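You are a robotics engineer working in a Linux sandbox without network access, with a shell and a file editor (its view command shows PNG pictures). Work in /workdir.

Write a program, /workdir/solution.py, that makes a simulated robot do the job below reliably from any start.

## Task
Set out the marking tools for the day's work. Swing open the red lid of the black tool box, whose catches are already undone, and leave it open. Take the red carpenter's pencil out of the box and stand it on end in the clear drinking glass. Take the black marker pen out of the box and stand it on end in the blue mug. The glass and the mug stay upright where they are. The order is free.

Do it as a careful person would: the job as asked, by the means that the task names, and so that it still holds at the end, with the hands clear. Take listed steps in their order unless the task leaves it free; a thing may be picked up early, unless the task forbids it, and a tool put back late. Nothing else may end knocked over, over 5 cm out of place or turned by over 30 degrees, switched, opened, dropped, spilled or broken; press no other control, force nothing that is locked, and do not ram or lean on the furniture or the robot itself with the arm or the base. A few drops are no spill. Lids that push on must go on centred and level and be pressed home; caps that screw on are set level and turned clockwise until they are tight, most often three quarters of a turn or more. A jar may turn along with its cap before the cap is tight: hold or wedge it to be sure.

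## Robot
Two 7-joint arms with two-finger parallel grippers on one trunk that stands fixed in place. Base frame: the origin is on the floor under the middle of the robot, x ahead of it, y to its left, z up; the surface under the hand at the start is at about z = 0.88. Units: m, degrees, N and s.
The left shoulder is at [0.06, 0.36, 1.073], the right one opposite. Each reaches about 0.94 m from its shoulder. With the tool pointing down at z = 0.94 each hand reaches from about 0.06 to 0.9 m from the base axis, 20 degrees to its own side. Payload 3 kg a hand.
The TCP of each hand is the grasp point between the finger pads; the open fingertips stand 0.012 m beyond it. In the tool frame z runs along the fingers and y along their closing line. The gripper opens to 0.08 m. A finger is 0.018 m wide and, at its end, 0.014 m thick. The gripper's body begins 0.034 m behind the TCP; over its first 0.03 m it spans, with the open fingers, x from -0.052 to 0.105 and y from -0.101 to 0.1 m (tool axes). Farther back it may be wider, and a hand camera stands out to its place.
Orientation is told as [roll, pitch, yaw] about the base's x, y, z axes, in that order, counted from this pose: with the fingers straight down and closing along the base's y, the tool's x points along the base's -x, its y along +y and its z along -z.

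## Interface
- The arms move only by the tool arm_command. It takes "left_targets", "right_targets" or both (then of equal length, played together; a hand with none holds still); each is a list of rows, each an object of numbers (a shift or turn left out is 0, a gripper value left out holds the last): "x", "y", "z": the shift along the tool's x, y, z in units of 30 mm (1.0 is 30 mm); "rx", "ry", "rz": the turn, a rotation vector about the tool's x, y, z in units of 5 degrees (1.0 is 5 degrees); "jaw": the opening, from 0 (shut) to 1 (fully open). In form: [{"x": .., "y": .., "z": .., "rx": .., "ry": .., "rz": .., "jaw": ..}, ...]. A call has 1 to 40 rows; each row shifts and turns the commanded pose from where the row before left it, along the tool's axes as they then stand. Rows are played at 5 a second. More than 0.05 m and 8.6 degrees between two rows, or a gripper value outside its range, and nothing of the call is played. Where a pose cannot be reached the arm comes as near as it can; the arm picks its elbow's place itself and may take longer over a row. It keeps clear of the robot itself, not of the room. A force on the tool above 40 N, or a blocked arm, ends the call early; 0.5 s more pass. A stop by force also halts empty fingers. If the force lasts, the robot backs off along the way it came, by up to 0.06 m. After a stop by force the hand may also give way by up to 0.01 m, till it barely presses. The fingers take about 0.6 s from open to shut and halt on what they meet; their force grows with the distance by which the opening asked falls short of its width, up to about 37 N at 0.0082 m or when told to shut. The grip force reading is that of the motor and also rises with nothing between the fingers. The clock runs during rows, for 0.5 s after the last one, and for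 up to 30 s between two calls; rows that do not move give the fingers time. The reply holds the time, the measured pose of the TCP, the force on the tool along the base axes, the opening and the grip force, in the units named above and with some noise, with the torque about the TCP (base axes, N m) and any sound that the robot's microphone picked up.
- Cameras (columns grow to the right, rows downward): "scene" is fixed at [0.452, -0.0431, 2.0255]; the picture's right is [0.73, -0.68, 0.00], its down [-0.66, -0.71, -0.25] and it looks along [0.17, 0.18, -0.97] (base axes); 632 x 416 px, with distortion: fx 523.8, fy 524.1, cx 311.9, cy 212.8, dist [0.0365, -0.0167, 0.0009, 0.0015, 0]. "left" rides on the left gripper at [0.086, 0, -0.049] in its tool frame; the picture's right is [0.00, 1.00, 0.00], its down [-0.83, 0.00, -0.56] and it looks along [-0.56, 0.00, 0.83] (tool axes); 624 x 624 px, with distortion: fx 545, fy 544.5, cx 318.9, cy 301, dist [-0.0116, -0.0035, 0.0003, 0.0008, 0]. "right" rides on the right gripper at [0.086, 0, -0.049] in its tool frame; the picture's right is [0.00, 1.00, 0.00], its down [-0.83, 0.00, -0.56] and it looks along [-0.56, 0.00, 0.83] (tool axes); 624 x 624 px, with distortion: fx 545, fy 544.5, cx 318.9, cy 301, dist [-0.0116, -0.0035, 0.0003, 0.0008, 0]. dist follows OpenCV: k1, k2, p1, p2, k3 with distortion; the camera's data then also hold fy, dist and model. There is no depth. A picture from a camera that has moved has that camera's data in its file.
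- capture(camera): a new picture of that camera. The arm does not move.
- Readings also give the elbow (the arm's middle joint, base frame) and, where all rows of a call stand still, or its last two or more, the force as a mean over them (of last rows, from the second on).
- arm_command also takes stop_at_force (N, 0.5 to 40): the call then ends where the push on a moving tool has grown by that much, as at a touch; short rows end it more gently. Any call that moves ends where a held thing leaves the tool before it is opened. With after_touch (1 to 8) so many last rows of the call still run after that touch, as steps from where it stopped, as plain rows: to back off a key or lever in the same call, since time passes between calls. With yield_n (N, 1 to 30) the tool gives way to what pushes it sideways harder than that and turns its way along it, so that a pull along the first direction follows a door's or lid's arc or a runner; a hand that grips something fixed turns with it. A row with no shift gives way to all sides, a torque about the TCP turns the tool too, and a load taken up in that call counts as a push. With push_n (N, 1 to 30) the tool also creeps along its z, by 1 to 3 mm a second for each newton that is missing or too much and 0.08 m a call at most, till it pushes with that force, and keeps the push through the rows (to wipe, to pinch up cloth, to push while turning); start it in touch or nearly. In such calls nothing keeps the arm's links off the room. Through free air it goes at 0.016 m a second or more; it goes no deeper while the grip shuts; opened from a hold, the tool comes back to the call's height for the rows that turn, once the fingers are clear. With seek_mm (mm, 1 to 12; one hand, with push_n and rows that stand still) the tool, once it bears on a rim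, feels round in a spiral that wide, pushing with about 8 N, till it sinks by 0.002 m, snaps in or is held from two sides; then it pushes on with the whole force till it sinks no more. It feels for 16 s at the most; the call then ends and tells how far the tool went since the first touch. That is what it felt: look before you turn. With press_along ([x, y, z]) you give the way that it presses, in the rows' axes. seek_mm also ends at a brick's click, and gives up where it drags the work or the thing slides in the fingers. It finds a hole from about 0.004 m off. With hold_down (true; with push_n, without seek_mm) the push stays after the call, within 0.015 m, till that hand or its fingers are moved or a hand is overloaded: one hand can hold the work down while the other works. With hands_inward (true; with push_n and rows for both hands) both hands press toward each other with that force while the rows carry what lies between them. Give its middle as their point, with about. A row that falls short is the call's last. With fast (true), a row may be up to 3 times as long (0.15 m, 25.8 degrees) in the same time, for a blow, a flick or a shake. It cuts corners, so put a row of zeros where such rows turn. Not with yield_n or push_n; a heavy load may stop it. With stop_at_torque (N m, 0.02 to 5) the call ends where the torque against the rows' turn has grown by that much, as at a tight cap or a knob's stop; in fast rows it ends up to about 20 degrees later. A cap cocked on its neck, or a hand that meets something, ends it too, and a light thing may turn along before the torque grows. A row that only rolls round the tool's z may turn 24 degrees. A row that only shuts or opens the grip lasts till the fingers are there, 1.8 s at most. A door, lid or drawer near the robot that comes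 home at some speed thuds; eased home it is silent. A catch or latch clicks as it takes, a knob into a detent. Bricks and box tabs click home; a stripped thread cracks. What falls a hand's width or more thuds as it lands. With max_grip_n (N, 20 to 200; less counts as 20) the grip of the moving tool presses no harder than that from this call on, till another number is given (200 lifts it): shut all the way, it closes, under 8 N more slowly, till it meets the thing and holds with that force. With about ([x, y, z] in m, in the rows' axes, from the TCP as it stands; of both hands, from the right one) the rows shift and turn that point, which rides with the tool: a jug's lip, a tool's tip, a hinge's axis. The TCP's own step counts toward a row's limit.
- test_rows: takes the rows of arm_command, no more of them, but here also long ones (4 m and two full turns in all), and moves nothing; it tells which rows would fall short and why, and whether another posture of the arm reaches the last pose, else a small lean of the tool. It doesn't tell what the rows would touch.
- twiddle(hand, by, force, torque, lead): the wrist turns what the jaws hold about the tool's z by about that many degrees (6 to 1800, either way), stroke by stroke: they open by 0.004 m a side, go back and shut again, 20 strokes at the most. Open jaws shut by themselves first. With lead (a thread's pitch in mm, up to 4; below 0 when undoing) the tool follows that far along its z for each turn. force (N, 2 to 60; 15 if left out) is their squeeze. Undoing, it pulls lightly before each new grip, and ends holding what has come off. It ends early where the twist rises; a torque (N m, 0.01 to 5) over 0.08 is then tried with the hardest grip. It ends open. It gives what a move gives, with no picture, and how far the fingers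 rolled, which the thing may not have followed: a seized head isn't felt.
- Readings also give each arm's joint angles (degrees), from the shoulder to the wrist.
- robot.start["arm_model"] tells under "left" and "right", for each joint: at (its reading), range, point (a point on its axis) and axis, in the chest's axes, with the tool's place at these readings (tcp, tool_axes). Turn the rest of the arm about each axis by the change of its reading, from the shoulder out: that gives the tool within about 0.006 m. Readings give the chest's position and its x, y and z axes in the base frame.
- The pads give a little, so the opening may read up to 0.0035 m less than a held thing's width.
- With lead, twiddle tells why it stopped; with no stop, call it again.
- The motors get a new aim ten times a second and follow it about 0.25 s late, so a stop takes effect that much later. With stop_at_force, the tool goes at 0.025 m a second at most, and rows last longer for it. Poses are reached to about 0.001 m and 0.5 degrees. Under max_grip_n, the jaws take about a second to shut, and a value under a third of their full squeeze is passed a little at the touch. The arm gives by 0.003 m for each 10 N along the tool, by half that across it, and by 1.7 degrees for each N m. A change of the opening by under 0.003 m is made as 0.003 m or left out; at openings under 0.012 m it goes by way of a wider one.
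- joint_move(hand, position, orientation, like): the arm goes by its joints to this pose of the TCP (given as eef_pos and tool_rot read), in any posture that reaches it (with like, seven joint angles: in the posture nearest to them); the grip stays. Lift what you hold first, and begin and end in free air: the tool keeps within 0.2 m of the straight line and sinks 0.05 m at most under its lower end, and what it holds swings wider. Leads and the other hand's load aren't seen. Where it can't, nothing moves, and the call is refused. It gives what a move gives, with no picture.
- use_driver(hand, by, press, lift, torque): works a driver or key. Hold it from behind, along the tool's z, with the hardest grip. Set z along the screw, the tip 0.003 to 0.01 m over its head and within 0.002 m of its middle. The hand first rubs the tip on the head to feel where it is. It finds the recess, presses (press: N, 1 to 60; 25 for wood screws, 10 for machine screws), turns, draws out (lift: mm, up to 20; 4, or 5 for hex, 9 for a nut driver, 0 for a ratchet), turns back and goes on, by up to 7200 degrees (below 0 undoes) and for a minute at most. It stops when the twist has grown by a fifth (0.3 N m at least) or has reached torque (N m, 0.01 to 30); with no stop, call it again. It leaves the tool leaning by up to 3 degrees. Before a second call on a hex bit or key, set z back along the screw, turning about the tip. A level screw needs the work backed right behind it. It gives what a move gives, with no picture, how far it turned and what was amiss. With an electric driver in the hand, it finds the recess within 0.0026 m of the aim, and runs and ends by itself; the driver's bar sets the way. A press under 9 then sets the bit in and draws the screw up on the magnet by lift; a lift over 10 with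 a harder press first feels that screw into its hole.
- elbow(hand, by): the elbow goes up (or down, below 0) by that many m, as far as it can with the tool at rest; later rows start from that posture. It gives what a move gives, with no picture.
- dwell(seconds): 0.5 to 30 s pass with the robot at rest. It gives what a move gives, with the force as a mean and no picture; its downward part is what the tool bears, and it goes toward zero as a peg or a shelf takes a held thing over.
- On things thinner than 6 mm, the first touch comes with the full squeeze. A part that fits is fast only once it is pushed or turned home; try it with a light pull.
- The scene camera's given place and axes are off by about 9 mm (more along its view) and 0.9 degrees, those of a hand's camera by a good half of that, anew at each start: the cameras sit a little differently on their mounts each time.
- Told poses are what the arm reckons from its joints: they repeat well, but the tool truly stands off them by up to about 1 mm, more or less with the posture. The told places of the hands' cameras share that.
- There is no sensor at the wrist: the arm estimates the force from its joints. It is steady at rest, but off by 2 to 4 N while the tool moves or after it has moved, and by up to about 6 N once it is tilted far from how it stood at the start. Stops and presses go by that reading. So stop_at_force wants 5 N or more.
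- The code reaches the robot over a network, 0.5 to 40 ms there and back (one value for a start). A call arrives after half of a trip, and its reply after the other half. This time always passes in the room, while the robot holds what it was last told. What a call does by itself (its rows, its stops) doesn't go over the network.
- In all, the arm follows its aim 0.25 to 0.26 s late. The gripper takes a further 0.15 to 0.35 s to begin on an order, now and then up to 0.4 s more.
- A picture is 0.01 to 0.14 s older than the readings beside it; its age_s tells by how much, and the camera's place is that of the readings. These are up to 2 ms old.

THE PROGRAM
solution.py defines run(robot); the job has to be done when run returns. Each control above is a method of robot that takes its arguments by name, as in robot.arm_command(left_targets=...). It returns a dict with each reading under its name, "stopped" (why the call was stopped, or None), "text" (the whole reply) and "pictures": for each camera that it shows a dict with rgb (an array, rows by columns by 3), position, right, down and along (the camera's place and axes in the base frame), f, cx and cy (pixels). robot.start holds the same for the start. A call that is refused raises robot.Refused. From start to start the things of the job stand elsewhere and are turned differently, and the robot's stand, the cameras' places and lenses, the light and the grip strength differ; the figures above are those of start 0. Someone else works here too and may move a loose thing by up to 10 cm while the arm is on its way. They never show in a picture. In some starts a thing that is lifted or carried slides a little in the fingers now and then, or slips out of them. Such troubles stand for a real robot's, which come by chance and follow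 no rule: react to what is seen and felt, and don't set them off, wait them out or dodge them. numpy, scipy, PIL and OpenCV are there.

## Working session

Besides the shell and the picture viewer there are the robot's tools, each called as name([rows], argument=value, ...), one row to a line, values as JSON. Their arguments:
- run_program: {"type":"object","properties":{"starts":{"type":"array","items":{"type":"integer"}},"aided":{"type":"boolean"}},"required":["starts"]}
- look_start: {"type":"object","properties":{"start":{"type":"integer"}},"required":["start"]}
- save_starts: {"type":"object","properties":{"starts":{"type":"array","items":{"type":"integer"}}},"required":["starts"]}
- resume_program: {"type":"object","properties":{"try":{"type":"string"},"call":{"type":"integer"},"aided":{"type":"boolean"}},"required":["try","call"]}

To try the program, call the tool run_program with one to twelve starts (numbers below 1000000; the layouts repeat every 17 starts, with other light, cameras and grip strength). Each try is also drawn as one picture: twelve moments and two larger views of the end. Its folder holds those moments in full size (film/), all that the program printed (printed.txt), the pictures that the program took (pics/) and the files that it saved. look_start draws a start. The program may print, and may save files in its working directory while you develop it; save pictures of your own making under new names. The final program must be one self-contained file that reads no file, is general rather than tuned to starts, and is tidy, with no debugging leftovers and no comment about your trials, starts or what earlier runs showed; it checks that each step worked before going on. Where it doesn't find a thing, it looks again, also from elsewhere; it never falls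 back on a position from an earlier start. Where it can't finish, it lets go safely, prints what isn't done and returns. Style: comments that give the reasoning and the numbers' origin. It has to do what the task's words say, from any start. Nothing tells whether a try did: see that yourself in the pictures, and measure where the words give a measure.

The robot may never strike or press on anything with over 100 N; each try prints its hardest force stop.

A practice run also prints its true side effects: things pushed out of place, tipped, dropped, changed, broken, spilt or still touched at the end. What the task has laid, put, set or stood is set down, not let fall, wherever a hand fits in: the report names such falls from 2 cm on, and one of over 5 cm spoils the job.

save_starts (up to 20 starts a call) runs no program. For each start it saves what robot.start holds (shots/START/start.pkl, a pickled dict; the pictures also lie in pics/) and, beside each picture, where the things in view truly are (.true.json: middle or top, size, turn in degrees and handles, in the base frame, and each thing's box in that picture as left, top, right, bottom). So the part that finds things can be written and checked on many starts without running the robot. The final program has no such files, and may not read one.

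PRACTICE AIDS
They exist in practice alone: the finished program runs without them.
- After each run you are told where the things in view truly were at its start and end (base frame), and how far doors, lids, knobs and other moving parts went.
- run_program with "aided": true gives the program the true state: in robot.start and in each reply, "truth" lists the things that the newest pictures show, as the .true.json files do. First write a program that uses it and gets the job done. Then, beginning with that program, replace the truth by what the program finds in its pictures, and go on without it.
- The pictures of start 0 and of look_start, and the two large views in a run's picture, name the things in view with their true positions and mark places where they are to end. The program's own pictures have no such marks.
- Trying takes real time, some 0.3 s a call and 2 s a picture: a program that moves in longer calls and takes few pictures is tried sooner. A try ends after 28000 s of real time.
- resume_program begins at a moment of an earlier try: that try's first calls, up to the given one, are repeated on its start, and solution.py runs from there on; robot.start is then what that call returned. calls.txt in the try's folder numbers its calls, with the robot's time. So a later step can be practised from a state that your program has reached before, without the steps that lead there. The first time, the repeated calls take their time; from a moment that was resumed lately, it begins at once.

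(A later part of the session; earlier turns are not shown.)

```bash
cd /workdir; cat src/p4_job.py
```

```text
# ---------------------------------------------------------------- planning

def jaw_options(pen, skew):
    """Ways to set the open jaws on a pen that lies askew to them by this angle: (opening, offset, cost, on top).

    The offset is how far the pen lies off the jaws' middle. Closing draws it in from there. A finger may also come
    down on top of it; then closing only rolls it out of a tight place, for the next round.
    """
    cos, sin = level(skew)[:2]
    for offset, play in itertools.product(span(0.052, 0.004), (0.012, 0.02, 0.03)):
        opening = min(2 * (abs(offset) + play), JAW_SPAN)
        # The nearer finger's inner and outer corners, measured across the pen from its axis.
        inner = (opening / 2 - abs(offset)) * cos - FINGER_HALF * abs(sin)
        outer = (opening / 2 + FINGER_THICK - abs(offset)) * cos + FINGER_HALF * abs(sin)
        gap, overlap = inner - pen.width / 2, min(-inner, outer)
        if gap > 0.002:
            yield opening, offset, abs(offset) / 0.05 + opening + max(0.012 - gap, 0) / 0.01, False
        elif overlap > 0.0015 and play == 0.012:
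            yield opening, offset, 4.5 - min(overlap, 0.006) / 0.004, True


def grasp_options(pen, bar, fixed, others):
    """The grasps on a lying pen that keep clear of the fixed blocks and the other pens, best first.

    Best is a grip square across the pen's middle, with room all round. In the cost, 1 weighs as much as a round
    spent on laying the pen right.
    """
    slides, options = span(pen.length / 2 - 0.012, 0.004), []
    tails = pen.length / 2 + slides
    # Pads 18 mm wide turn a pen straight without jamming from up to about 60 degrees. A slight pitch adds reach.
    for flip, skew, pitch in itertools.product((0, 180), span(60, 10), (90, 80, 100)):
        heading = bar.heading + flip + skew
        R = tool(pitch, heading)
        on_axis = at_height(bar.centre, bar.centre[2] - pen.height / 2 + tip_depth(R))
        load = (np.linspace(0, pen.length, 8) - tails[:, None])[..., None] * level(heading) - tip_depth(R) * UP
        body_room = {}
        for opening, offset, cost, on_top in jaw_options(pen, skew):
            places = (on_axis + slides[:, None] * level(bar.heading + flip) - offset * R[:, 1])[:, None]
            if offset not in body_room:
                body_room[offset] = room(places + HAND_BODY @ R.T, fixed)
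            if body_room[offset].max() < 0.001:
                continue
            half = opening / 2 + FINGER_THICK * (not on_top)
            jaws = places + cuboid((-FINGER_HALF, FINGER_HALF), (-half, half), (FINGERTIP, FINGERTIP), 0.007) @ R.T
            walls = np.minimum(body_room[offset], room(jaws if on_top else np.hstack([jaws, places + load]), fixed))
            pens = room(jaws, others)
            costs = (cost + abs(skew) / 60 + np.abs(slides) / 0.1 + abs(90 - pitch) / 100 + (tails < TAIL)
                     + np.maximum(0.01 - walls, 0) / 0.01 + np.maximum(0.008 - pens, 0) / 0.005)
            for k in np.flatnonzero((walls > 0.001) & (pens > 0.002)):
                options.append((costs[k], Grasp(pen, Pose(places[k, 0], R), heading, opening, tails[k], on_top)))
    return [grasp for _, grasp in sorted(options, key=lambda option: option[0])]


def held_pen(grasp):
    """The two ends of the pen that was taken by this grasp, tail first, in tool axes."""
    sag = grasp.pen.height / 2 - tip_depth(grasp.pose.R) - 0.001
    return (np.outer([-grasp.tail, grasp.pen.length - grasp.tail], level(grasp.heading)) + sag * UP) @ grasp.pose.R


def laying_options(grasp, box, others):
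    """Places in the box to lay a held pen down, as grasps, best first.

    The next grasp is easiest with the pen square across the box, near its middle and a hand's opening from the other.
    """
    load, options = np.linspace(*held_pen(grasp), 12), []
    for flip, spot in itertools.product((0, 180), grid(np.zeros(3), X, Y, 0.05, 0.07, 0.005).reshape(-1, 3)):
        R = about(UP, box.yaw + flip - grasp.heading) @ grasp.pose.R
        p = box.world(spot + (BOX_FLOOR + tip_depth(R)) * UP)
        walls = room(p + np.vstack([HAND_BODY, load]) @ R.T, box.walls())
        pens = room(p + load @ R.T, others)
        x, y, _ = box.local(p + R @ load.mean(0))
        if walls > 0.002 and pens > 0.005:
            cost = 2 * abs(x + 0.005) + abs(y) + 0.01 * (flip > 0) - 5 * min(walls, 0.012) - 3 * min(pens, 0.045)
            options.append((cost, grasp._replace(pose=Pose(p, R), heading=box.yaw + flip)))
    return [place for _, place in sorted(options, key=lambda option: option[0])]


# ---------------------------------------------------------------- the job

class Job:
    def __init__(self, robot):
        readings = dict(robot.start)
        self.robot = robot
        self.arms = {arm.side: arm for arm in (Arm(robot, name, readings) for name in ('left', 'right'))}
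        self.box = None
        self.cups = {}      # the middle of each cup's rim, as last seen
        self.lying = {}     # the pens that lay under the hand at the last close look

    def get_ready(self):
        for arm in self.arms.values():
            arm.calibrate()
        return True

    def tidy_up(self):
        """Parks both hands, the empty one first. A pen that is held across its length goes back into the box."""
        for arm in sorted(self.arms.values(), key=Arm.holds):
            try:
                if arm.holds() and arm.grasp:
                    self.lay_down(arm)
            finally:
                arm.park()
        return True

    def survey(self, first):
        """Views of the bench from one lookout after another, beginning on this side."""
        for out, side in itertools.product(LOOKOUTS, (first, -first)):
            arm = self.arms[side]
            arm.travel(arm.lookout(out))
            view = arm.look()
            arm.park()
            yield view

    def locate_cup(self, cup, first):
        for view in self.survey(first):
            centre, score = find_ring(view, cup, view.origin, 0.32)
            if score > 0.6:
                self.cups[cup] = centre
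                return True
        raise Failed(f'no upright {cup.name} is to be seen')

    # ---- the lid

    def locate_shut_box(self):
        scene = View(self.robot.capture(camera='scene')['pictures']['scene'])
        for view in itertools.chain([scene], self.survey(1)):
            box, share = find_lid(view)
            if share > 0.7:
                self.box, _ = fit_box(view, box, 'red', LID_SHAPE)
                return
        raise Failed('the shut lid is nowhere to be seen')

    def fit_lid(self, arm):
        box, share = fit_box(arm.look(), self.box, 'red', LID_SHAPE)
        if share < 0.6:
            raise Failed("the lid isn't where it was seen before")
        return box

    def keeper_pose(self, arm, angle, off=0.0):
        """The hand that pinches the keeper by its sides, with the lid at this angle, or `off` in front of it.

        The pinch is parallel to the hinge, so the keeper turns between the pads and the hand can stay nearly
        level: steep enough at first to clear the catch, flat enough in the end to reach over the box.
        """
        R = self.box.axes @ tool(22 - 12 * angle / LID_OPEN)
        pad = R @ [-0.002, 0, 0.006]
        return Pose(self.box.on_lid(KEEPER * [1, arm.side, 1] - off * X, angle) - pad, R)

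    def swing_lid(self):
        """Opens the lid and gives the arm that did it."""
        def merit(arm):
            """First that no cup stands in front of this arm's keeper, then that the keeper is near."""
            cups = [self.box.local(centre) - KEEPER * [1, arm.side, 1] for centre in self.cups.values()]
            return min([np.hypot(max(x, 0), y) for x, y, _ in cups] + [0.15]), arm.side * self.box.origin[1]

        self.locate_shut_box()
        arm = max(self.arms.values(), key=merit)
        arm.grip(KEEPER_WIDTH + 0.02)
        arm.travel(Pose(self.box.world([-0.15, arm.side * 0.13, 0.3]), self.box.axes @ tool(45)))
        self.box = self.fit_lid(arm)
        arm.ease(self.keeper_pose(arm, 0, 0.04))
        # From here only the lid's front edge is in view, which tells how far it is and no more.
        ahead = self.box.local(self.fit_lid(arm).origin)[0]
        self.box = Box(*self.box.world(ahead * X)[:2], self.box.yaw)
        try:
            arm.ease(self.keeper_pose(arm, 0, 0.015), self.keeper_pose(arm, 0))
            arm.grip(0, force=20)   # the lightest grip, to let the keeper turn in it
            # The lid stays up by its own weight, so the swing ends just short of the stop.
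            for angles in np.split(np.linspace(2.5, LID_OPEN - 1, 42), 3):
                if abs(arm.width - KEEPER_WIDTH) > 0.005:
                    raise Failed("the fingers don't hold the lid's keeper")
                arm.go(*[self.keeper_pose(arm, angle) for angle in angles])
        finally:
            arm.grip(KEEPER_WIDTH + 0.02)
            arm.go(arm.shifted(-0.07 * arm.pose.R[:, 2]))
        return arm

    def look_into_box(self, arm):
        """A view from high enough to show the box's whole rim, from which its place is taken anew."""
        arm.travel(Pose(self.box.world([-0.085, 0, 0.41]), self.box.axes @ tool(50)))
        view = arm.look()
        fits = [fit_box(view, self.box, 'dark', BODY_SHAPE)]
        if fits[0][1] < 0.6:
            seeds = grid(self.box.place, X, Y, 0.09, 0.09, 0.03).reshape(-1, 3)
            fits += [fit_box(view, Box(*seed), 'dark', BODY_SHAPE) for seed in seeds]
        box, share = max(fits, key=lambda fit: fit[1])
        if share > 0.6:
            self.box = box
        return view

    def open_lid(self):
        """Leaves the lid open; tells whether it is seen to be."""
        if self.box is not None and shows_open_lid(self.look_into_box(self.arms[1]), self.box):
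            return True
        self.tidy_up()
        return shows_open_lid(self.look_into_box(self.swing_lid()), self.box)

    # ---- picking up and laying down

    def sightings(self, pen, giver):
        """Places where the pen may lie: in the box, else wherever it shows from the lookouts."""
        view = self.look_into_box(giver)
        yield find_bar(view, pen, self.box, True, self.box.origin, 0.21)
        giver.park()
        for view, in_box in ((view, in_box) for view in self.survey(-giver.side) for in_box in (False, True)):
            yield find_bar(view, pen, self.box, in_box, view.origin + 0.06 * X, 0.3)

    def look_at_pens(self, arm, near):
        """Looks straight down on a place (the camera is tilted by 34 degrees) and notes the pens there."""
        in_box = self.box.covers(near)
        if in_box:
            point, heading, height = self.box.world([0, self.box.local(near)[1], 0]), self.box.yaw, 0.2
        else:
            point, heading, height = near, arm.from_shoulder(near)[1], 0.35    # high above the other tools
        p, R = at_height(point, BENCH + height) - 0.05 * level(heading), tool(56, heading)
        arm.travel(Pose(at_height(p, BENCH + 0.35) - 0.04 * level(heading), R))
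        arm.go(Pose(p, R))
        view = arm.look()
        fits = {pen: find_bar(view, pen, self.box, in_box, near, 0.13) for pen in (MARKER, PENCIL)}
        self.lying = {pen: bar for pen, (bar, score) in fits.items() if score > 0.5}

    def other_pens(self, pen):
        return [pen_block(other, bar) for other, bar in self.lying.items() if other is not pen]

    def way_down(self, arm, pose):
        """The poses that bring the hand over a place, and those that bring it down to just above the pens there.

        Into the box it sinks a little nearer the middle and only then moves over, so that an error in the box's
        place can't land the gripper on the rim.
        """
        p, R = pose
        entry = p
        if self.box.covers(p):
            body = self.box.local(p + HAND_BODY @ R.T)
            middle = (body.min(0) + body.max(0)) / 2
            entry = p - self.box.axes @ np.clip(middle * [1, 1, 0], -0.01, 0.01)
        return ([Pose(at_height(point, CLEAR), R) for point in (arm.pose.p, entry)],
                [Pose(point + 0.018 * UP, R) for point in (entry, p)])

    def first_in_reach(self, arm, grasps):
        """The first grasp that the arm can get to. After a miss, the same tool axes are only tried nearer by."""
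        too_far = {}
        for grasp in grasps:
            distance, bearing = arm.from_shoulder(grasp.pose.p)
            key = grasp.pose.R.tobytes()
            # The wrist's range less a margin, counted from the direction in which the arm points.
            if (arm.side * (grasp.heading - bearing) + 20) % 360 < 260 and distance < too_far.get(key, 0.9):
                over, down = self.way_down(arm, grasp.pose)
                if arm.reaches(*over, *down):
                    return grasp
                too_far[key] = distance - 0.015
        raise Failed(f'the {arm.name} hand finds no place with room enough')

    def plan_grasp(self, arm, pen):
        bar = self.lying[pen]
        if self.box.covers(bar.centre):
            fixed = self.box.walls()
        else:
            fixed = self.box.outside() + [Block(centre + 0.01 * UP, 0, (0, 0), cup.reach)
                                          for cup, centre in self.cups.items()]
        return self.first_in_reach(arm, grasp_options(pen, bar, fixed, self.other_pens(pen)))

    def approach(self, pen, giver):
        """Brings a hand over the pen; gives that arm and its grasp. The giver goes first unless it is far off."""
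        for bar, score in self.sightings(pen, giver):
            if score < 0.45:    # a little less than is asked of the close look, which decides
                continue
            for arm in sorted(self.arms.values(), key=lambda a: a.from_shoulder(bar.centre)[0] - 0.3 * (a is giver)):
                self.arms[-arm.side].park()
                try:
                    self.look_at_pens(arm, bar.centre)
                    if pen not in self.lying:
                        arm.park()
                        break
                    return arm, self.plan_grasp(arm, pen)
                except Failed as why:
                    print(why)
                    arm.park()
        raise Failed(f'the {pen.name} is not to be seen in any place where a hand can take it')

    def lower(self, arm, grasp):
        over, down = self.way_down(arm, grasp.pose)
        arm.go(*over, step=0.02)
        arm.ease(*down)
        arm.set_down(0.025, press=grasp.on_top)

    def lift(self, arm):
        arm.go(Pose(at_height(arm.pose.p, CLEAR), arm.pose.R), step=0.015)

    def pick(self, arm, grasp):
        arm.grip(grasp.opening)
        self.lower(arm, grasp)
        arm.grip(0)
        if arm.holds():
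            arm.grasp = grasp._replace(on_top=False)
        else:
            arm.grip(arm.width + 0.01)      # leaves whatever else is between the fingers
        self.lift(arm)
        if not arm.holds():
            raise Failed(f'the fingers came up without the {grasp.pen.name}')

    def lay_down(self, arm):
        options = laying_options(arm.grasp, self.box, self.other_pens(arm.grasp.pen))
        self.lower(arm, self.first_in_reach(arm, options))
        arm.grip(0.03)
        self.lift(arm)

    # ---- handing over and standing

    def hand_over(self, giver, taker):
        """The giver tilts the pen's tail up toward the taker, over the box, which would catch it if it fell."""
        side = giver.side
        p = self.box.world([-0.06, side * 0.02 - self.box.origin[1] / 2, 0.25])
        giver.go(Pose(p + 0.02 * UP, giver.pose.R), Pose(p, tool(135, side * 90)), step=0.02)
        p, R = giver.pose
        end, front = p + held_pen(giver.grasp) @ R.T
        along = unit((front - end) * [0, 1, 1])
        R = np.column_stack([-X, np.cross(along, -X), along])   # camera toward the robot, as it is over the cups
        taker.grip(0.03)
        taker.travel(Pose(end - 0.12 * along - side * 0.1 * Y, R))
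        if not giver.holds():
            raise Failed(f'the pen slipped out of the {giver.name} hand')
        taker.go(Pose(end - 0.1 * along, R), Pose(end - 0.035 * along, R))
        try:
            taker.ease(Pose(end + OVERLAP * along, R))
            taker.grip(0)
            if not taker.holds():
                raise Failed(f"the {taker.name} hand didn't get the pen's end")
        except Failed:
            taker.grip(0.03)
            taker.go(Pose(end - 0.1 * along, R))
            raise
        giver.grip(0.036)
        giver.go(giver.shifted(-0.06 * giver.pose.R[:, 2]), step=0.02)
        giver.park()

    def poise(self, arm, pen, place, foot_z, heading=180):
        """The hand that holds the pen by its end with the foot at this height, aimed at a cup's middle.

        The camera is toward the robot, away from the tools at the back of the bench. The pen is upright unless
        the arm has to lean it to reach; up to 20 degrees it still passes the rim by 10 mm.
        """
        outward = level(arm.from_shoulder(place)[1])
        middle = at_height(place, BENCH + 0.05)
        for lean in (0, 10, 20):
            R = about(np.cross(outward, UP), lean) @ tool(90, heading)
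            pose = Pose(middle + R[:, 2] * ((foot_z - middle[2]) / R[2, 2] - pen.length + OVERLAP), R)
            if arm.reaches(pose):
                return pose
        raise Failed(f"the {arm.name} arm can't reach over that place")

    def release(self, arm):
        arm.grip(0.03)
        arm.go(arm.shifted(-0.05 * arm.pose.R[:, 2]), step=0.01)

    def stand(self, arm, pen, cup):
        """Lowers the pen into the cup, looking before each stage that the cup is still under it."""
        arm.go(self.poise(arm, pen, self.cups[cup], CLEAR), step=0.02)
        for foot_z in (cup.rim + 0.025, cup.floor + 0.025, None):
            centre, score = find_ring(arm.look(), cup, self.cups[cup], 0.03)
            if score < 0.4 or np.linalg.norm(centre - self.cups[cup]) > 0.018:
                raise Failed(f"the {cup.name} isn't where it was seen before")
            self.cups[cup] = centre
            if foot_z is not None:
                arm.ease(self.poise(arm, pen, centre, foot_z))
        if not arm.set_down(0.04):
            raise Failed(f"the {pen.name} didn't meet the {cup.name}'s floor")
        self.release(arm)

    def sees_standing(self, arm, pen, cup):
        """Looks into the cup, and again from the side, since a pen that leans toward the camera hardly shows."""
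        for heading in (180, arm.side * 110):
            arm.go(self.poise(arm, pen, self.cups[cup], CLEAR, heading))
            view = arm.look()
            centre, score = find_ring(view, cup, self.cups[cup], 0.03)
            if score > 0.5 and standing_score(view, pen, cup, centre) > 0.8:
                return True
        return False

    def set_out(self, pen, cup):
        """One round of getting the pen into its cup, from wherever it is now; tells whether it stands there."""
        self.locate_cup(cup, 1 if cup not in self.cups or self.cups[cup][1] > 0 else -1)
        taker = self.arms[1 if self.cups[cup][1] > self.box.origin[1] else -1]
        giver = self.arms[-taker.side]
        if not taker.holds():
            arm, grasp = self.approach(pen, giver)
            self.pick(arm, grasp)
            if arm is taker or grasp.tail < TAIL:
                return False    # tidying up lays it where the giver can take it by its middle
            self.hand_over(giver, taker)
        try:
            self.stand(taker, pen, cup)
        except Failed as why:
            if taker.holds():
                raise
            print(why)      # the pen slipped out, maybe into the cup
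        return self.sees_standing(taker, pen, cup)

    def put_back(self, pen):
        """Sets a pen that is still in a hand down in the box."""
        for arm in self.arms.values():
            if arm.holds():
                arm.go(self.poise(arm, pen, self.box.origin, CLEAR), step=0.02)
                arm.ease(self.poise(arm, pen, self.box.origin, BENCH + BOX_FLOOR + 0.025))
                arm.set_down(0.04)
                self.release(arm)
        return True

    def persist(self, rounds, step, *things):
        """Repeats a step, each time from tidied hands, till it tells of success."""
        for _ in range(rounds):
            try:
                if self.tidy_up() and step(*things):
                    return True
            except (Failed, self.robot.Refused) as why:
                print(why)
        return False


def run(robot):
    job = Job(robot)
    job.persist(2, job.get_ready)
    for cup, side in ((GLASS, 1), (MUG, -1)):
        job.persist(1, job.locate_cup, cup, side)
    undone = []
    is_open = job.persist(4, job.open_lid)
    for pen, cup in ((MARKER, MUG), (PENCIL, GLASS)):
        if not (is_open and job.persist(ROUNDS, job.set_out, pen, cup)):
            undone.append(f'the {pen.name} is not in the {cup.name}')
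            job.persist(2, job.put_back, pen)
    if not (is_open and job.persist(2, job.open_lid)):
        undone.append('the lid is not open')
    job.persist(2, job.tidy_up)
    print('Not done: ' + '; '.join(undone) if undone else 'The lid is open and both pens stand in their cups.')
```

```bash
cd /workdir/dev; cat rep.py lib.py lean.py wrap.py build.sh; cat show.py
```

```text
import sys,pickle,glob,re,numpy as np
from base import rpy_to_R
np.set_printoptions(precision=1,suppress=True,linewidth=220)
N={'marker pen':'M','carpenter pencil':'P','mug':'mug','tumbler':'glass','tool box':'box'}
for d in sorted(glob.glob(f'/workdir/runs/{sys.argv[1]}*'),key=lambda s:(s.split('/')[-1][:3],int(s.split('start')[-1]))):
    L=pickle.load(open(d+'/log.pkl','rb')); last={}; st={}; rel={}; n=0; out=[]; box=None
    for e in L:
        if e['call']=='note':
            if len(sys.argv)>2 and re.match(sys.argv[2],e['text']): out.append('#'+re.sub(r'\s+',' ',e['text']))
            continue
        r=e['reply']; n+=e['call']!='start'; st.update({k:v for k,v in r.items() if k!='truth'})
        w=([x for x in e.get('where',[]) if x not in('play','go','<lambda>','run','<module>','grip','feel','look','ease','set_down','travel','release','park')]+[''])[0]
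        if r.get('stopped') and not ('set_down' in e['where'] and 'as was asked' in r['stopped']): out.append(f'\n    {n} {w} STOP {r["stopped"][:110]}')
        for t in r.get('truth',[]):
            if t['name']=='tool box lid' and box is None: box=np.array(t['pivot'])-[.106,0,.124]
            if t['name'] not in N: continue
            k=N[t['name']]; c=np.array(t['centre']); held=None
            if k in 'MP':
                for h in('left','right'):
                    q=rpy_to_R(st[h+'_tool_rot']).T@(c-st[h+'_eef_pos'])
                    if .004<st[h+'_width']<.018 and np.linalg.norm(q)<.09:
                        held=h
                        if (k,h) in rel and np.linalg.norm(q-rel[k,h])>.002: out.append(f'\n    {n} {w} SLIDE {k} {h} {rel[k,h]*1e3}->{q*1e3} tilt {t["tilt"]}')
                        rel[k,h]=q
                    else: rel.pop((k,h),None)
            if k in last and not held and np.linalg.norm(c-last[k]['centre'])>.006 and not (k in'MP' and w=='stand' and c[2]>.93):
                out.append(f'\n    {n} {w} MOVE {k} {(np.array(last[k]["centre"])-box)*1e3}->{(c-box)*1e3} yaw {last[k]["yaw"]}->{t["yaw"]} tilt {t["tilt"]}')
            last[k]=t
    fin=[]
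    for k,cup in(('M','mug'),('P','glass')):
        if k in last and cup in last:
            c=np.array(last[cup]['centre']); a=np.radians(last[cup]['yaw'])
            if cup=='mug': c=c-.019*np.array([np.cos(a),np.sin(a),0])
            fin.append(f'{k} off {np.linalg.norm((last[k]["centre"]-c)[:2])*1e3:.0f} z {last[k]["foot_top_z"]} tilt {last[k]["tilt"]}')
    print(d.split('/')[-1],*fin,*out)
import sys,types,glob,pickle,time,numpy as np,cv2
src=''.join(open(f).read() for f in sorted(glob.glob('/workdir/src/p*.py')))
sol=types.ModuleType('sol'); sys.modules['sol']=sol; exec(compile(src,'sol','exec'),sol.__dict__)
from sol import *
from data import surveys
from base import rpy_to_R
np.set_printoptions(precision=1,suppress=True,linewidth=220)
def tr(e,n):
    for t in e['truth']:
        if t['name']==n: return t
def cuptruth(e,cup):
    t=tr(e,'mug' if cup is MUG else 'tumbler')
    if t is None: return None
    c=np.array([*t['centre'][:2],cup.rim])
    return c-0.019*level(t['yaw']) if cup is MUG else c
def pose(e): h=e['cam']; return Pose(np.array(e['state'][h+'_eef_pos']),rpy_to_R(e['state'][h+'_tool_rot']))
_sh=pickle.load(open('/workdir/dev/shift.pkl','rb'))
def view(k,e):
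    if e['cam']=='scene': return View(e['pic'])
    return View(e['pic'],pose(e).R@_sh[k,e['cam']])
import json
def runlog(tag):
    d=glob.glob(f'/workdir/runs/{tag}*')[0]; L=pickle.load(open(d+'/log.pkl','rb'))
    files=[f for f in sorted(glob.glob(d+'/pics/*.png')) if not f.split('/')[-1].startswith('000_')]
    from vis import load
    state={}; shots=[]; shift={}; known={}
    for e in L:
        if e['call']=='note': continue
        r=e['reply']
        for t in r.get('truth',[]): known[t['name']]=t
        if e['call']=='capture':
            f=files[len(shots)]; cam=e['kw']['camera']; assert f.endswith(cam+'.png'),(f,cam)
            shots.append(dict(file=f,cam=cam,where=e['where'],state=dict(state),truth=r.get('truth',[]),known=dict(known),load=(lambda f=f: load(f))))
        else: state.update(r)
    for s in shots:
        if 'calibrate' in s['where']: shift[s['cam']]=camera_shift(s['load'](),pose(s))[0]
        s['shift']=shift.get(s['cam'],np.zeros(3))
    return L,shots
def sview(s,hide=True):
    if s['cam']=='scene': return View(s['load']())
    p,R=pose(s); v=View(s['load'](),R@s['shift'])
    if hide:
        for side in(1,-1): v.hide(p+finger(s['state'][s['cam']+'_width'],side)@R.T)
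    return v

# dev: record empty cups, and leave the pens leaning
_rng = np.random.default_rng()
def _both(self, arm, pen, cup):
    out = []
    for heading in (180, arm.side * 110):
        arm.go(self.poise(arm, pen, self.cups[cup], CLEAR, heading))
        view = arm.look(); centre, score = find_ring(view, cup, self.cups[cup], 0.03)
        out.append(standing_score(view, pen, cup, centre))
    return True
_sees = Job.sees_standing
def _check(self, arm, pen, cup):
    _both(self, arm, pen, cup)
    return getattr(self, 'released', False)
Job.sees_standing = _check
_release = Job.release
def _lean(self, arm):
    p, R = arm.pose; foot = p + R[:, 2] * 0.11; D = about(level(_rng.uniform(0, 360)), 8)
    arm.go(Pose(foot + D @ (p - foot) + 0.001 * UP, D @ R), step=0.005)
    _release(self, arm); self.released = True
Job.release = _lean
_set_out = Job.set_out; _seen = set()
def _empty(self, pen, cup):
    self.released = False
    if cup not in _seen:
        _seen.add(cup); arm = self.arms[1 if cup is GLASS else -1]
        _both(self, arm, pen, cup); arm.park()
    return _set_out(self, pen, cup)
Job.set_out = _empty


# ================= development wrapper (not part of the solution)
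import pickle, traceback, inspect
_LOG = []
_NOTES = []
def note(*a):
    s = ' '.join(np.array2string(np.asarray(x), precision=4, suppress_small=True) if not isinstance(x, str) else x for x in a)
    _LOG.append(dict(call='note', text=s))
class _Spy:
    def __init__(self, robot):
        self._r = robot; self.Refused = robot.Refused
        self.start = {k: v for k, v in robot.start.items() if k != 'truth'}
        _LOG.append(dict(call='start', reply={k: v for k, v in robot.start.items() if k != 'pictures'}))
    def __getattr__(self, name):
        def f(**kw):
            rep = getattr(self._r, name)(**kw)
            where = [fr.function for fr in inspect.stack(0)[1:8]]
            _LOG.append(dict(call=name, where=where, kw={k: (v if not k.endswith('targets') else (len(v), v[0].get('jaw'))) for k, v in kw.items()},
                             reply={k: v for k, v in rep.items() if k != 'pictures'}))
            return {k: v for k, v in rep.items() if k != 'truth'}
        return f
def _logged(name, show):
    f = globals()[name]
    def g(*a, **k):
        r = f(*a, **k); note(name, inspect.stack(0)[1].function, *show(a, r)); return r
    globals()[name] = g
_logged('find_bar', lambda a, r: (a[1].name, int(a[3]), r[0].centre, r[0].heading, round(r[1], 2)))
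_logged('find_ring', lambda a, r: (a[1].name, r[0], round(r[1], 2)))
_logged('fit_box', lambda a, r: (a[2], r[0].place, round(r[1], 2)))
_logged('standing_score', lambda a, r: (round(r, 2),))
_logged('shows_open_lid', lambda a, r: (str(r),))
_plan = Job.plan_grasp
def _plan2(self, arm, pen):
    g = _plan(self, arm, pen); b = self.lying[pen]
    note('grasp', arm.name, 'tcp', self.box.local(g.pose.p), 'head', g.heading, 'skew', g.heading - b.heading, 'pitch', round(np.degrees(np.arcsin(min(1, -g.pose.R[2, 2])))), 'open', g.opening, 'off', (b.centre - g.pose.p) @ g.pose.R[:, 1], 'tail', g.tail)
    return g
Job.plan_grasp = _plan2
_print = print
def print(*a): note('PRINT', *map(str, a)); _print(*a)
_run = run
def run(robot):
    try:
        _run(_Spy(robot))
    except Exception:
        print(traceback.format_exc()[-600:])
    finally:
        pickle.dump(_LOG, open('log.pkl', 'wb'))
#!/bin/bash
cd /workdir; cat src/p*.py > solution.py; [ "$1" = final ] || cat dev/wrap.py $1 >> solution.py; python3 -m py_compile solution.py && rm -rf __pycache__ && wc -l solution.py
import sys,pickle,glob,numpy as np
L=pickle.load(open(glob.glob(f'/workdir/runs/{sys.argv[1]}*/log.pkl')[0],'rb'))
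a=int(sys.argv[2]) if len(sys.argv)>2 else 0; b=int(sys.argv[3]) if len(sys.argv)>3 else 9999
n=0
for e in L:
    if e['call']=='note':
        if a<=n<=b: print('   #',e['text'])
        continue
    if e['call']=='start': continue
    n+=1
    if not a<=n<=b: continue
    r=e['reply']; w=[x for x in e['where'] if x not in('play','go','<lambda>','run','<module>')][:2]
    if e['call']=='arm_command':
        h='left' if 'left_targets' in e['kw'] else 'right'
        print(n,h[0],w[0],e['kw'][h+'_targets'][0],r[h+'_eef_pos'],r[h+'_tool_rot'],'w',r[h+'_width'],'F',r[h+'_wrist_force'],*(['q',np.round(r[h+'_joint angles']).astype(int).tolist()] if len(sys.argv)>4 else []),(r['stopped'] or '')[:90])
    elif e['call']=='test_rows': print(n,'test',r['text'][:150].replace('\n',' '))
    else: print(n,e['call'],e['kw'],w)
```

```bash
cd /workdir/dev; timeout 300 python3 rep.py 015 'PRINT' | sed 's/ #/\n#/g' | head -120
```

```text
015_start34 M off 22 z [0.887, 1.006] tilt 94 P off 18 z [0.892, 1.023] tilt 91 
    74 _lean MOVE M [ -83. -381.   68.]->[ -89. -375.   66.] yaw 148.0->142.0 tilt 94 
    129 _lean MOVE P [-124.  332.   88.]->[-112.  331.   78.] yaw -28.0->-20.0 tilt 91
#PRINT The lid is open and both pens stand in their cups.
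015_start35 M off 20 z [0.886, 1.005] tilt 101 P off 17 z [0.892, 1.017] tilt 127 
    47 lower MOVE M [-10.  53.  10.]->[ -3. 143.  10.] yaw 180.0->178.0 tilt 23
#PRINT the fingers came up without the marker 
    68 pick MOVE M [ -3. 143.   9.]->[ -3. 130.  10.] yaw 178.0->178.0 tilt 157
#PRINT the fingers came up without the marker 
    86 pick MOVE M [ -3. 130.   9.]->[ -3. 112.  10.] yaw 178.0->178.0 tilt 23
#PRINT the fingers came up without the marker 
    106 hand_over SLIDE M left [-3.2  0.6  8.7]->[-4.2 -0.1 11.5] tilt 58 
    128 _lean MOVE M [ -68. -516.   68.]->[ -79. -513.   66.] yaw 173.0->170.0 tilt 101 
    183 _lean MOVE P [-44. 490.  88.]->[-47. 484.  86.] yaw -80.0->-94.0 tilt 102 
    184 _lean MOVE P [-47. 484.  86.]->[-40. 481.  74.] yaw -94.0->-93.0 tilt 127
#PRINT The lid is open and both pens stand in their cups.
015_start36 M off 22 z [0.886, 1.006] tilt 76 P off 17 z [0.892, 1.016] tilt 52
#PRINT the fingers came up without the marker
#PRINT the fingers came up without the marker 
    110 _lean MOVE M [ -42. -389.   68.]->[ -32. -385.   66.] yaw -21.0->2.0 tilt 76 
    143 hand_over SLIDE P right [ 4.6 -1.9  9.4]->[ 3.9  0.4 10.6] tilt 45 
    165 _lean MOVE P [-163.  530.   89.]->[-146.  532.   74.] yaw -20.0->0.0 tilt 52
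#PRINT The lid is open and both pens stand in their cups.
015_start37 M off 21 z [0.886, 1.006] tilt 75 P off 26 z [0.904, 1.028] tilt 127 
    102 lower MOVE P [ -3. -52.   8.]->[  17. -121.    8.] yaw -179.0->-179.0 tilt 0
#PRINT the fingers came up without the pencil 
    147 _lean MOVE P [-205.  156.  107.]->[-204.  150.  103.] yaw 114.0->109.0 tilt 101 
    148 _lean MOVE P [-204.  150.  103.]->[-192.  142.   86.] yaw 109.0->128.0 tilt 127
#PRINT The lid is open and both pens stand in their cups.
015_start39 M off 20 z [0.886, 1.005] tilt 107 P off 19 z [0.892, 1.018] tilt 126
#PRINT the lid isn't where it was seen before
#PRINT the lid isn't where it was seen before
#PRINT the lid isn't where it was seen before 
    102 _lean MOVE M [ -78. -339.   67.]->[ -71. -338.   66.] yaw 72.0->52.0 tilt 107 
    156 _lean MOVE P [-85. 291.  88.]->[-97. 288.  75.] yaw 157.0->168.0 tilt 126
#PRINT The lid is open and both pens stand in their cups.
015_start41 M off 20 z [0.886, 1.006] tilt 104 P off 16 z [0.892, 1.016] tilt 128 
    74 _lean MOVE M [ -14. -523.   69.]->[  -6. -518.   66.] yaw 38.0->37.0 tilt 104 
    129 _lean MOVE P [-16. 406.  88.]->[-20. 401.  86.] yaw -62.0->-83.0 tilt 102 
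    130 _lean MOVE P [-20. 401.  86.]->[-14. 394.  76.] yaw -83.0->-82.0 tilt 125
#PRINT The lid is open and both pens stand in their cups.
015_start42 M off 20 z [0.886, 1.006] tilt 95 P off 17 z [0.892, 1.023] tilt 90 
    52 hand_over SLIDE M left [ 2.6 -0.2  7.4]->[ 2.7  0.1 11.2] tilt 50 
    74 _lean MOVE M [-135. -277.   68.]->[-145. -271.   66.] yaw 113.0->132.0 tilt 95 
    129 _lean MOVE P [-195.  484.   88.]->[-202.  488.   77.] yaw -163.0->-178.0 tilt 90
#PRINT The lid is open and both pens stand in their cups.
015_start43 M off 19 z [0.886, 1.005] tilt 108 P off 26 z [0.904, 1.027] tilt 52 
    75 _lean MOVE M [   3. -420.   67.]->[   7. -412.   66.] yaw 97.0->86.0 tilt 108 
    102 lower MOVE P [ -5. -44.   8.]->[  21. -122.    8.] yaw 180.0->-177.0 tilt 0
#PRINT the fingers came up without the pencil 
    123 pick MOVE P [  21. -122.    8.]->[ 19. -81.   8.] yaw -177.0->-177.0 tilt 0
#PRINT the fingers came up without the pencil 
    165 _lean MOVE P [-166.  296.  106.]->[-166.  302.  103.] yaw -72.0->-74.0 tilt 79 
    166 _lean MOVE P [-166.  302.  103.]->[-172.  312.   85.] yaw -74.0->-58.0 tilt 52
#PRINT The lid is open and both pens stand in their cups.
```

```bash
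cd /workdir/dev; python3 show.py 015_start37 135 152; ls ../runs/015_start37; cat ../runs/015_start37/printed.txt | head -20
```

```text
135 test every row is in reach
136 l stand 11 [0.5251, 0.1645, 1.1718] [0.1, 0.0, -0.1] w 0.0081 F [-1.0, -0.7, -0.3] 
137 capture {'camera': 'left'} ['look', 'stand']
   # find_ring stand glass [0.521  0.1636 0.972 ] 0.92
138 test every row is in reach
139 l ease 5 [0.5206, 0.163, 1.1317] [0.1, -0.1, -0.1] w 0.0081 F [-0.5, -2.3, -0.7] 
140 capture {'camera': 'left'} ['look', 'stand']
   # find_ring stand glass [0.5215 0.1631 0.972 ] 0.81
141 test every row is in reach
142 l ease 8 [0.5216, 0.1633, 1.0515] [0.1, -0.1, -0.1] w 0.0081 F [-0.5, -1.4, -0.3] 
143 capture {'camera': 'left'} ['look', 'stand']
   # find_ring stand glass [0.522  0.1626 0.972 ] 0.46
144 l set_down 21 [0.5217, 0.1623, 1.0436] [0.1, -0.1, -0.1] w 0.0081 F [-0.7, -0.7, -0.8] stopped in row 7 (left hand): the force on the tool changed by as much as was asked; the c
145 l set_down 1 [0.5218, 0.1624, 1.0447] [0.1, -0.1, -0.1] w 0.0081 F [-0.6, -1.0, -0.9] 
146 l _lean 4 [0.5278, 0.1487, 1.0448] [7.5, 3.1, 0.2] w 0.0081 F [-1.2, -1.2, -0.1] 
147 l grip 1 [0.5279, 0.1486, 1.0448] [7.4, 3.1, 0.2] w 0.0299 F [-1.2, -1.2, -0.2] 
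148 l release 6 [0.5303, 0.1424, 1.094] [7.4, 3.1, 0.2] w 0.0299 F [-1.1, -1.1, -0.9] 
149 test every row is in reach
150 l _both 3 [0.5221, 0.1625, 1.1724] [-0.1, 0.0, -0.3] w 0.0299 F [-1.2, -0.9, -0.1] 
151 capture {'camera': 'left'} ['look', '_both']
   # find_ring _both glass [0.5215 0.1636 0.972 ] 0.87
   # standing_score _both 1.
152 test every row is in reach
calls.txt
film
film.png
log.pkl
pics
printed.txt
solution.py
the fingers came up without the pencil
The lid is open and both pens stand in their cups.
```

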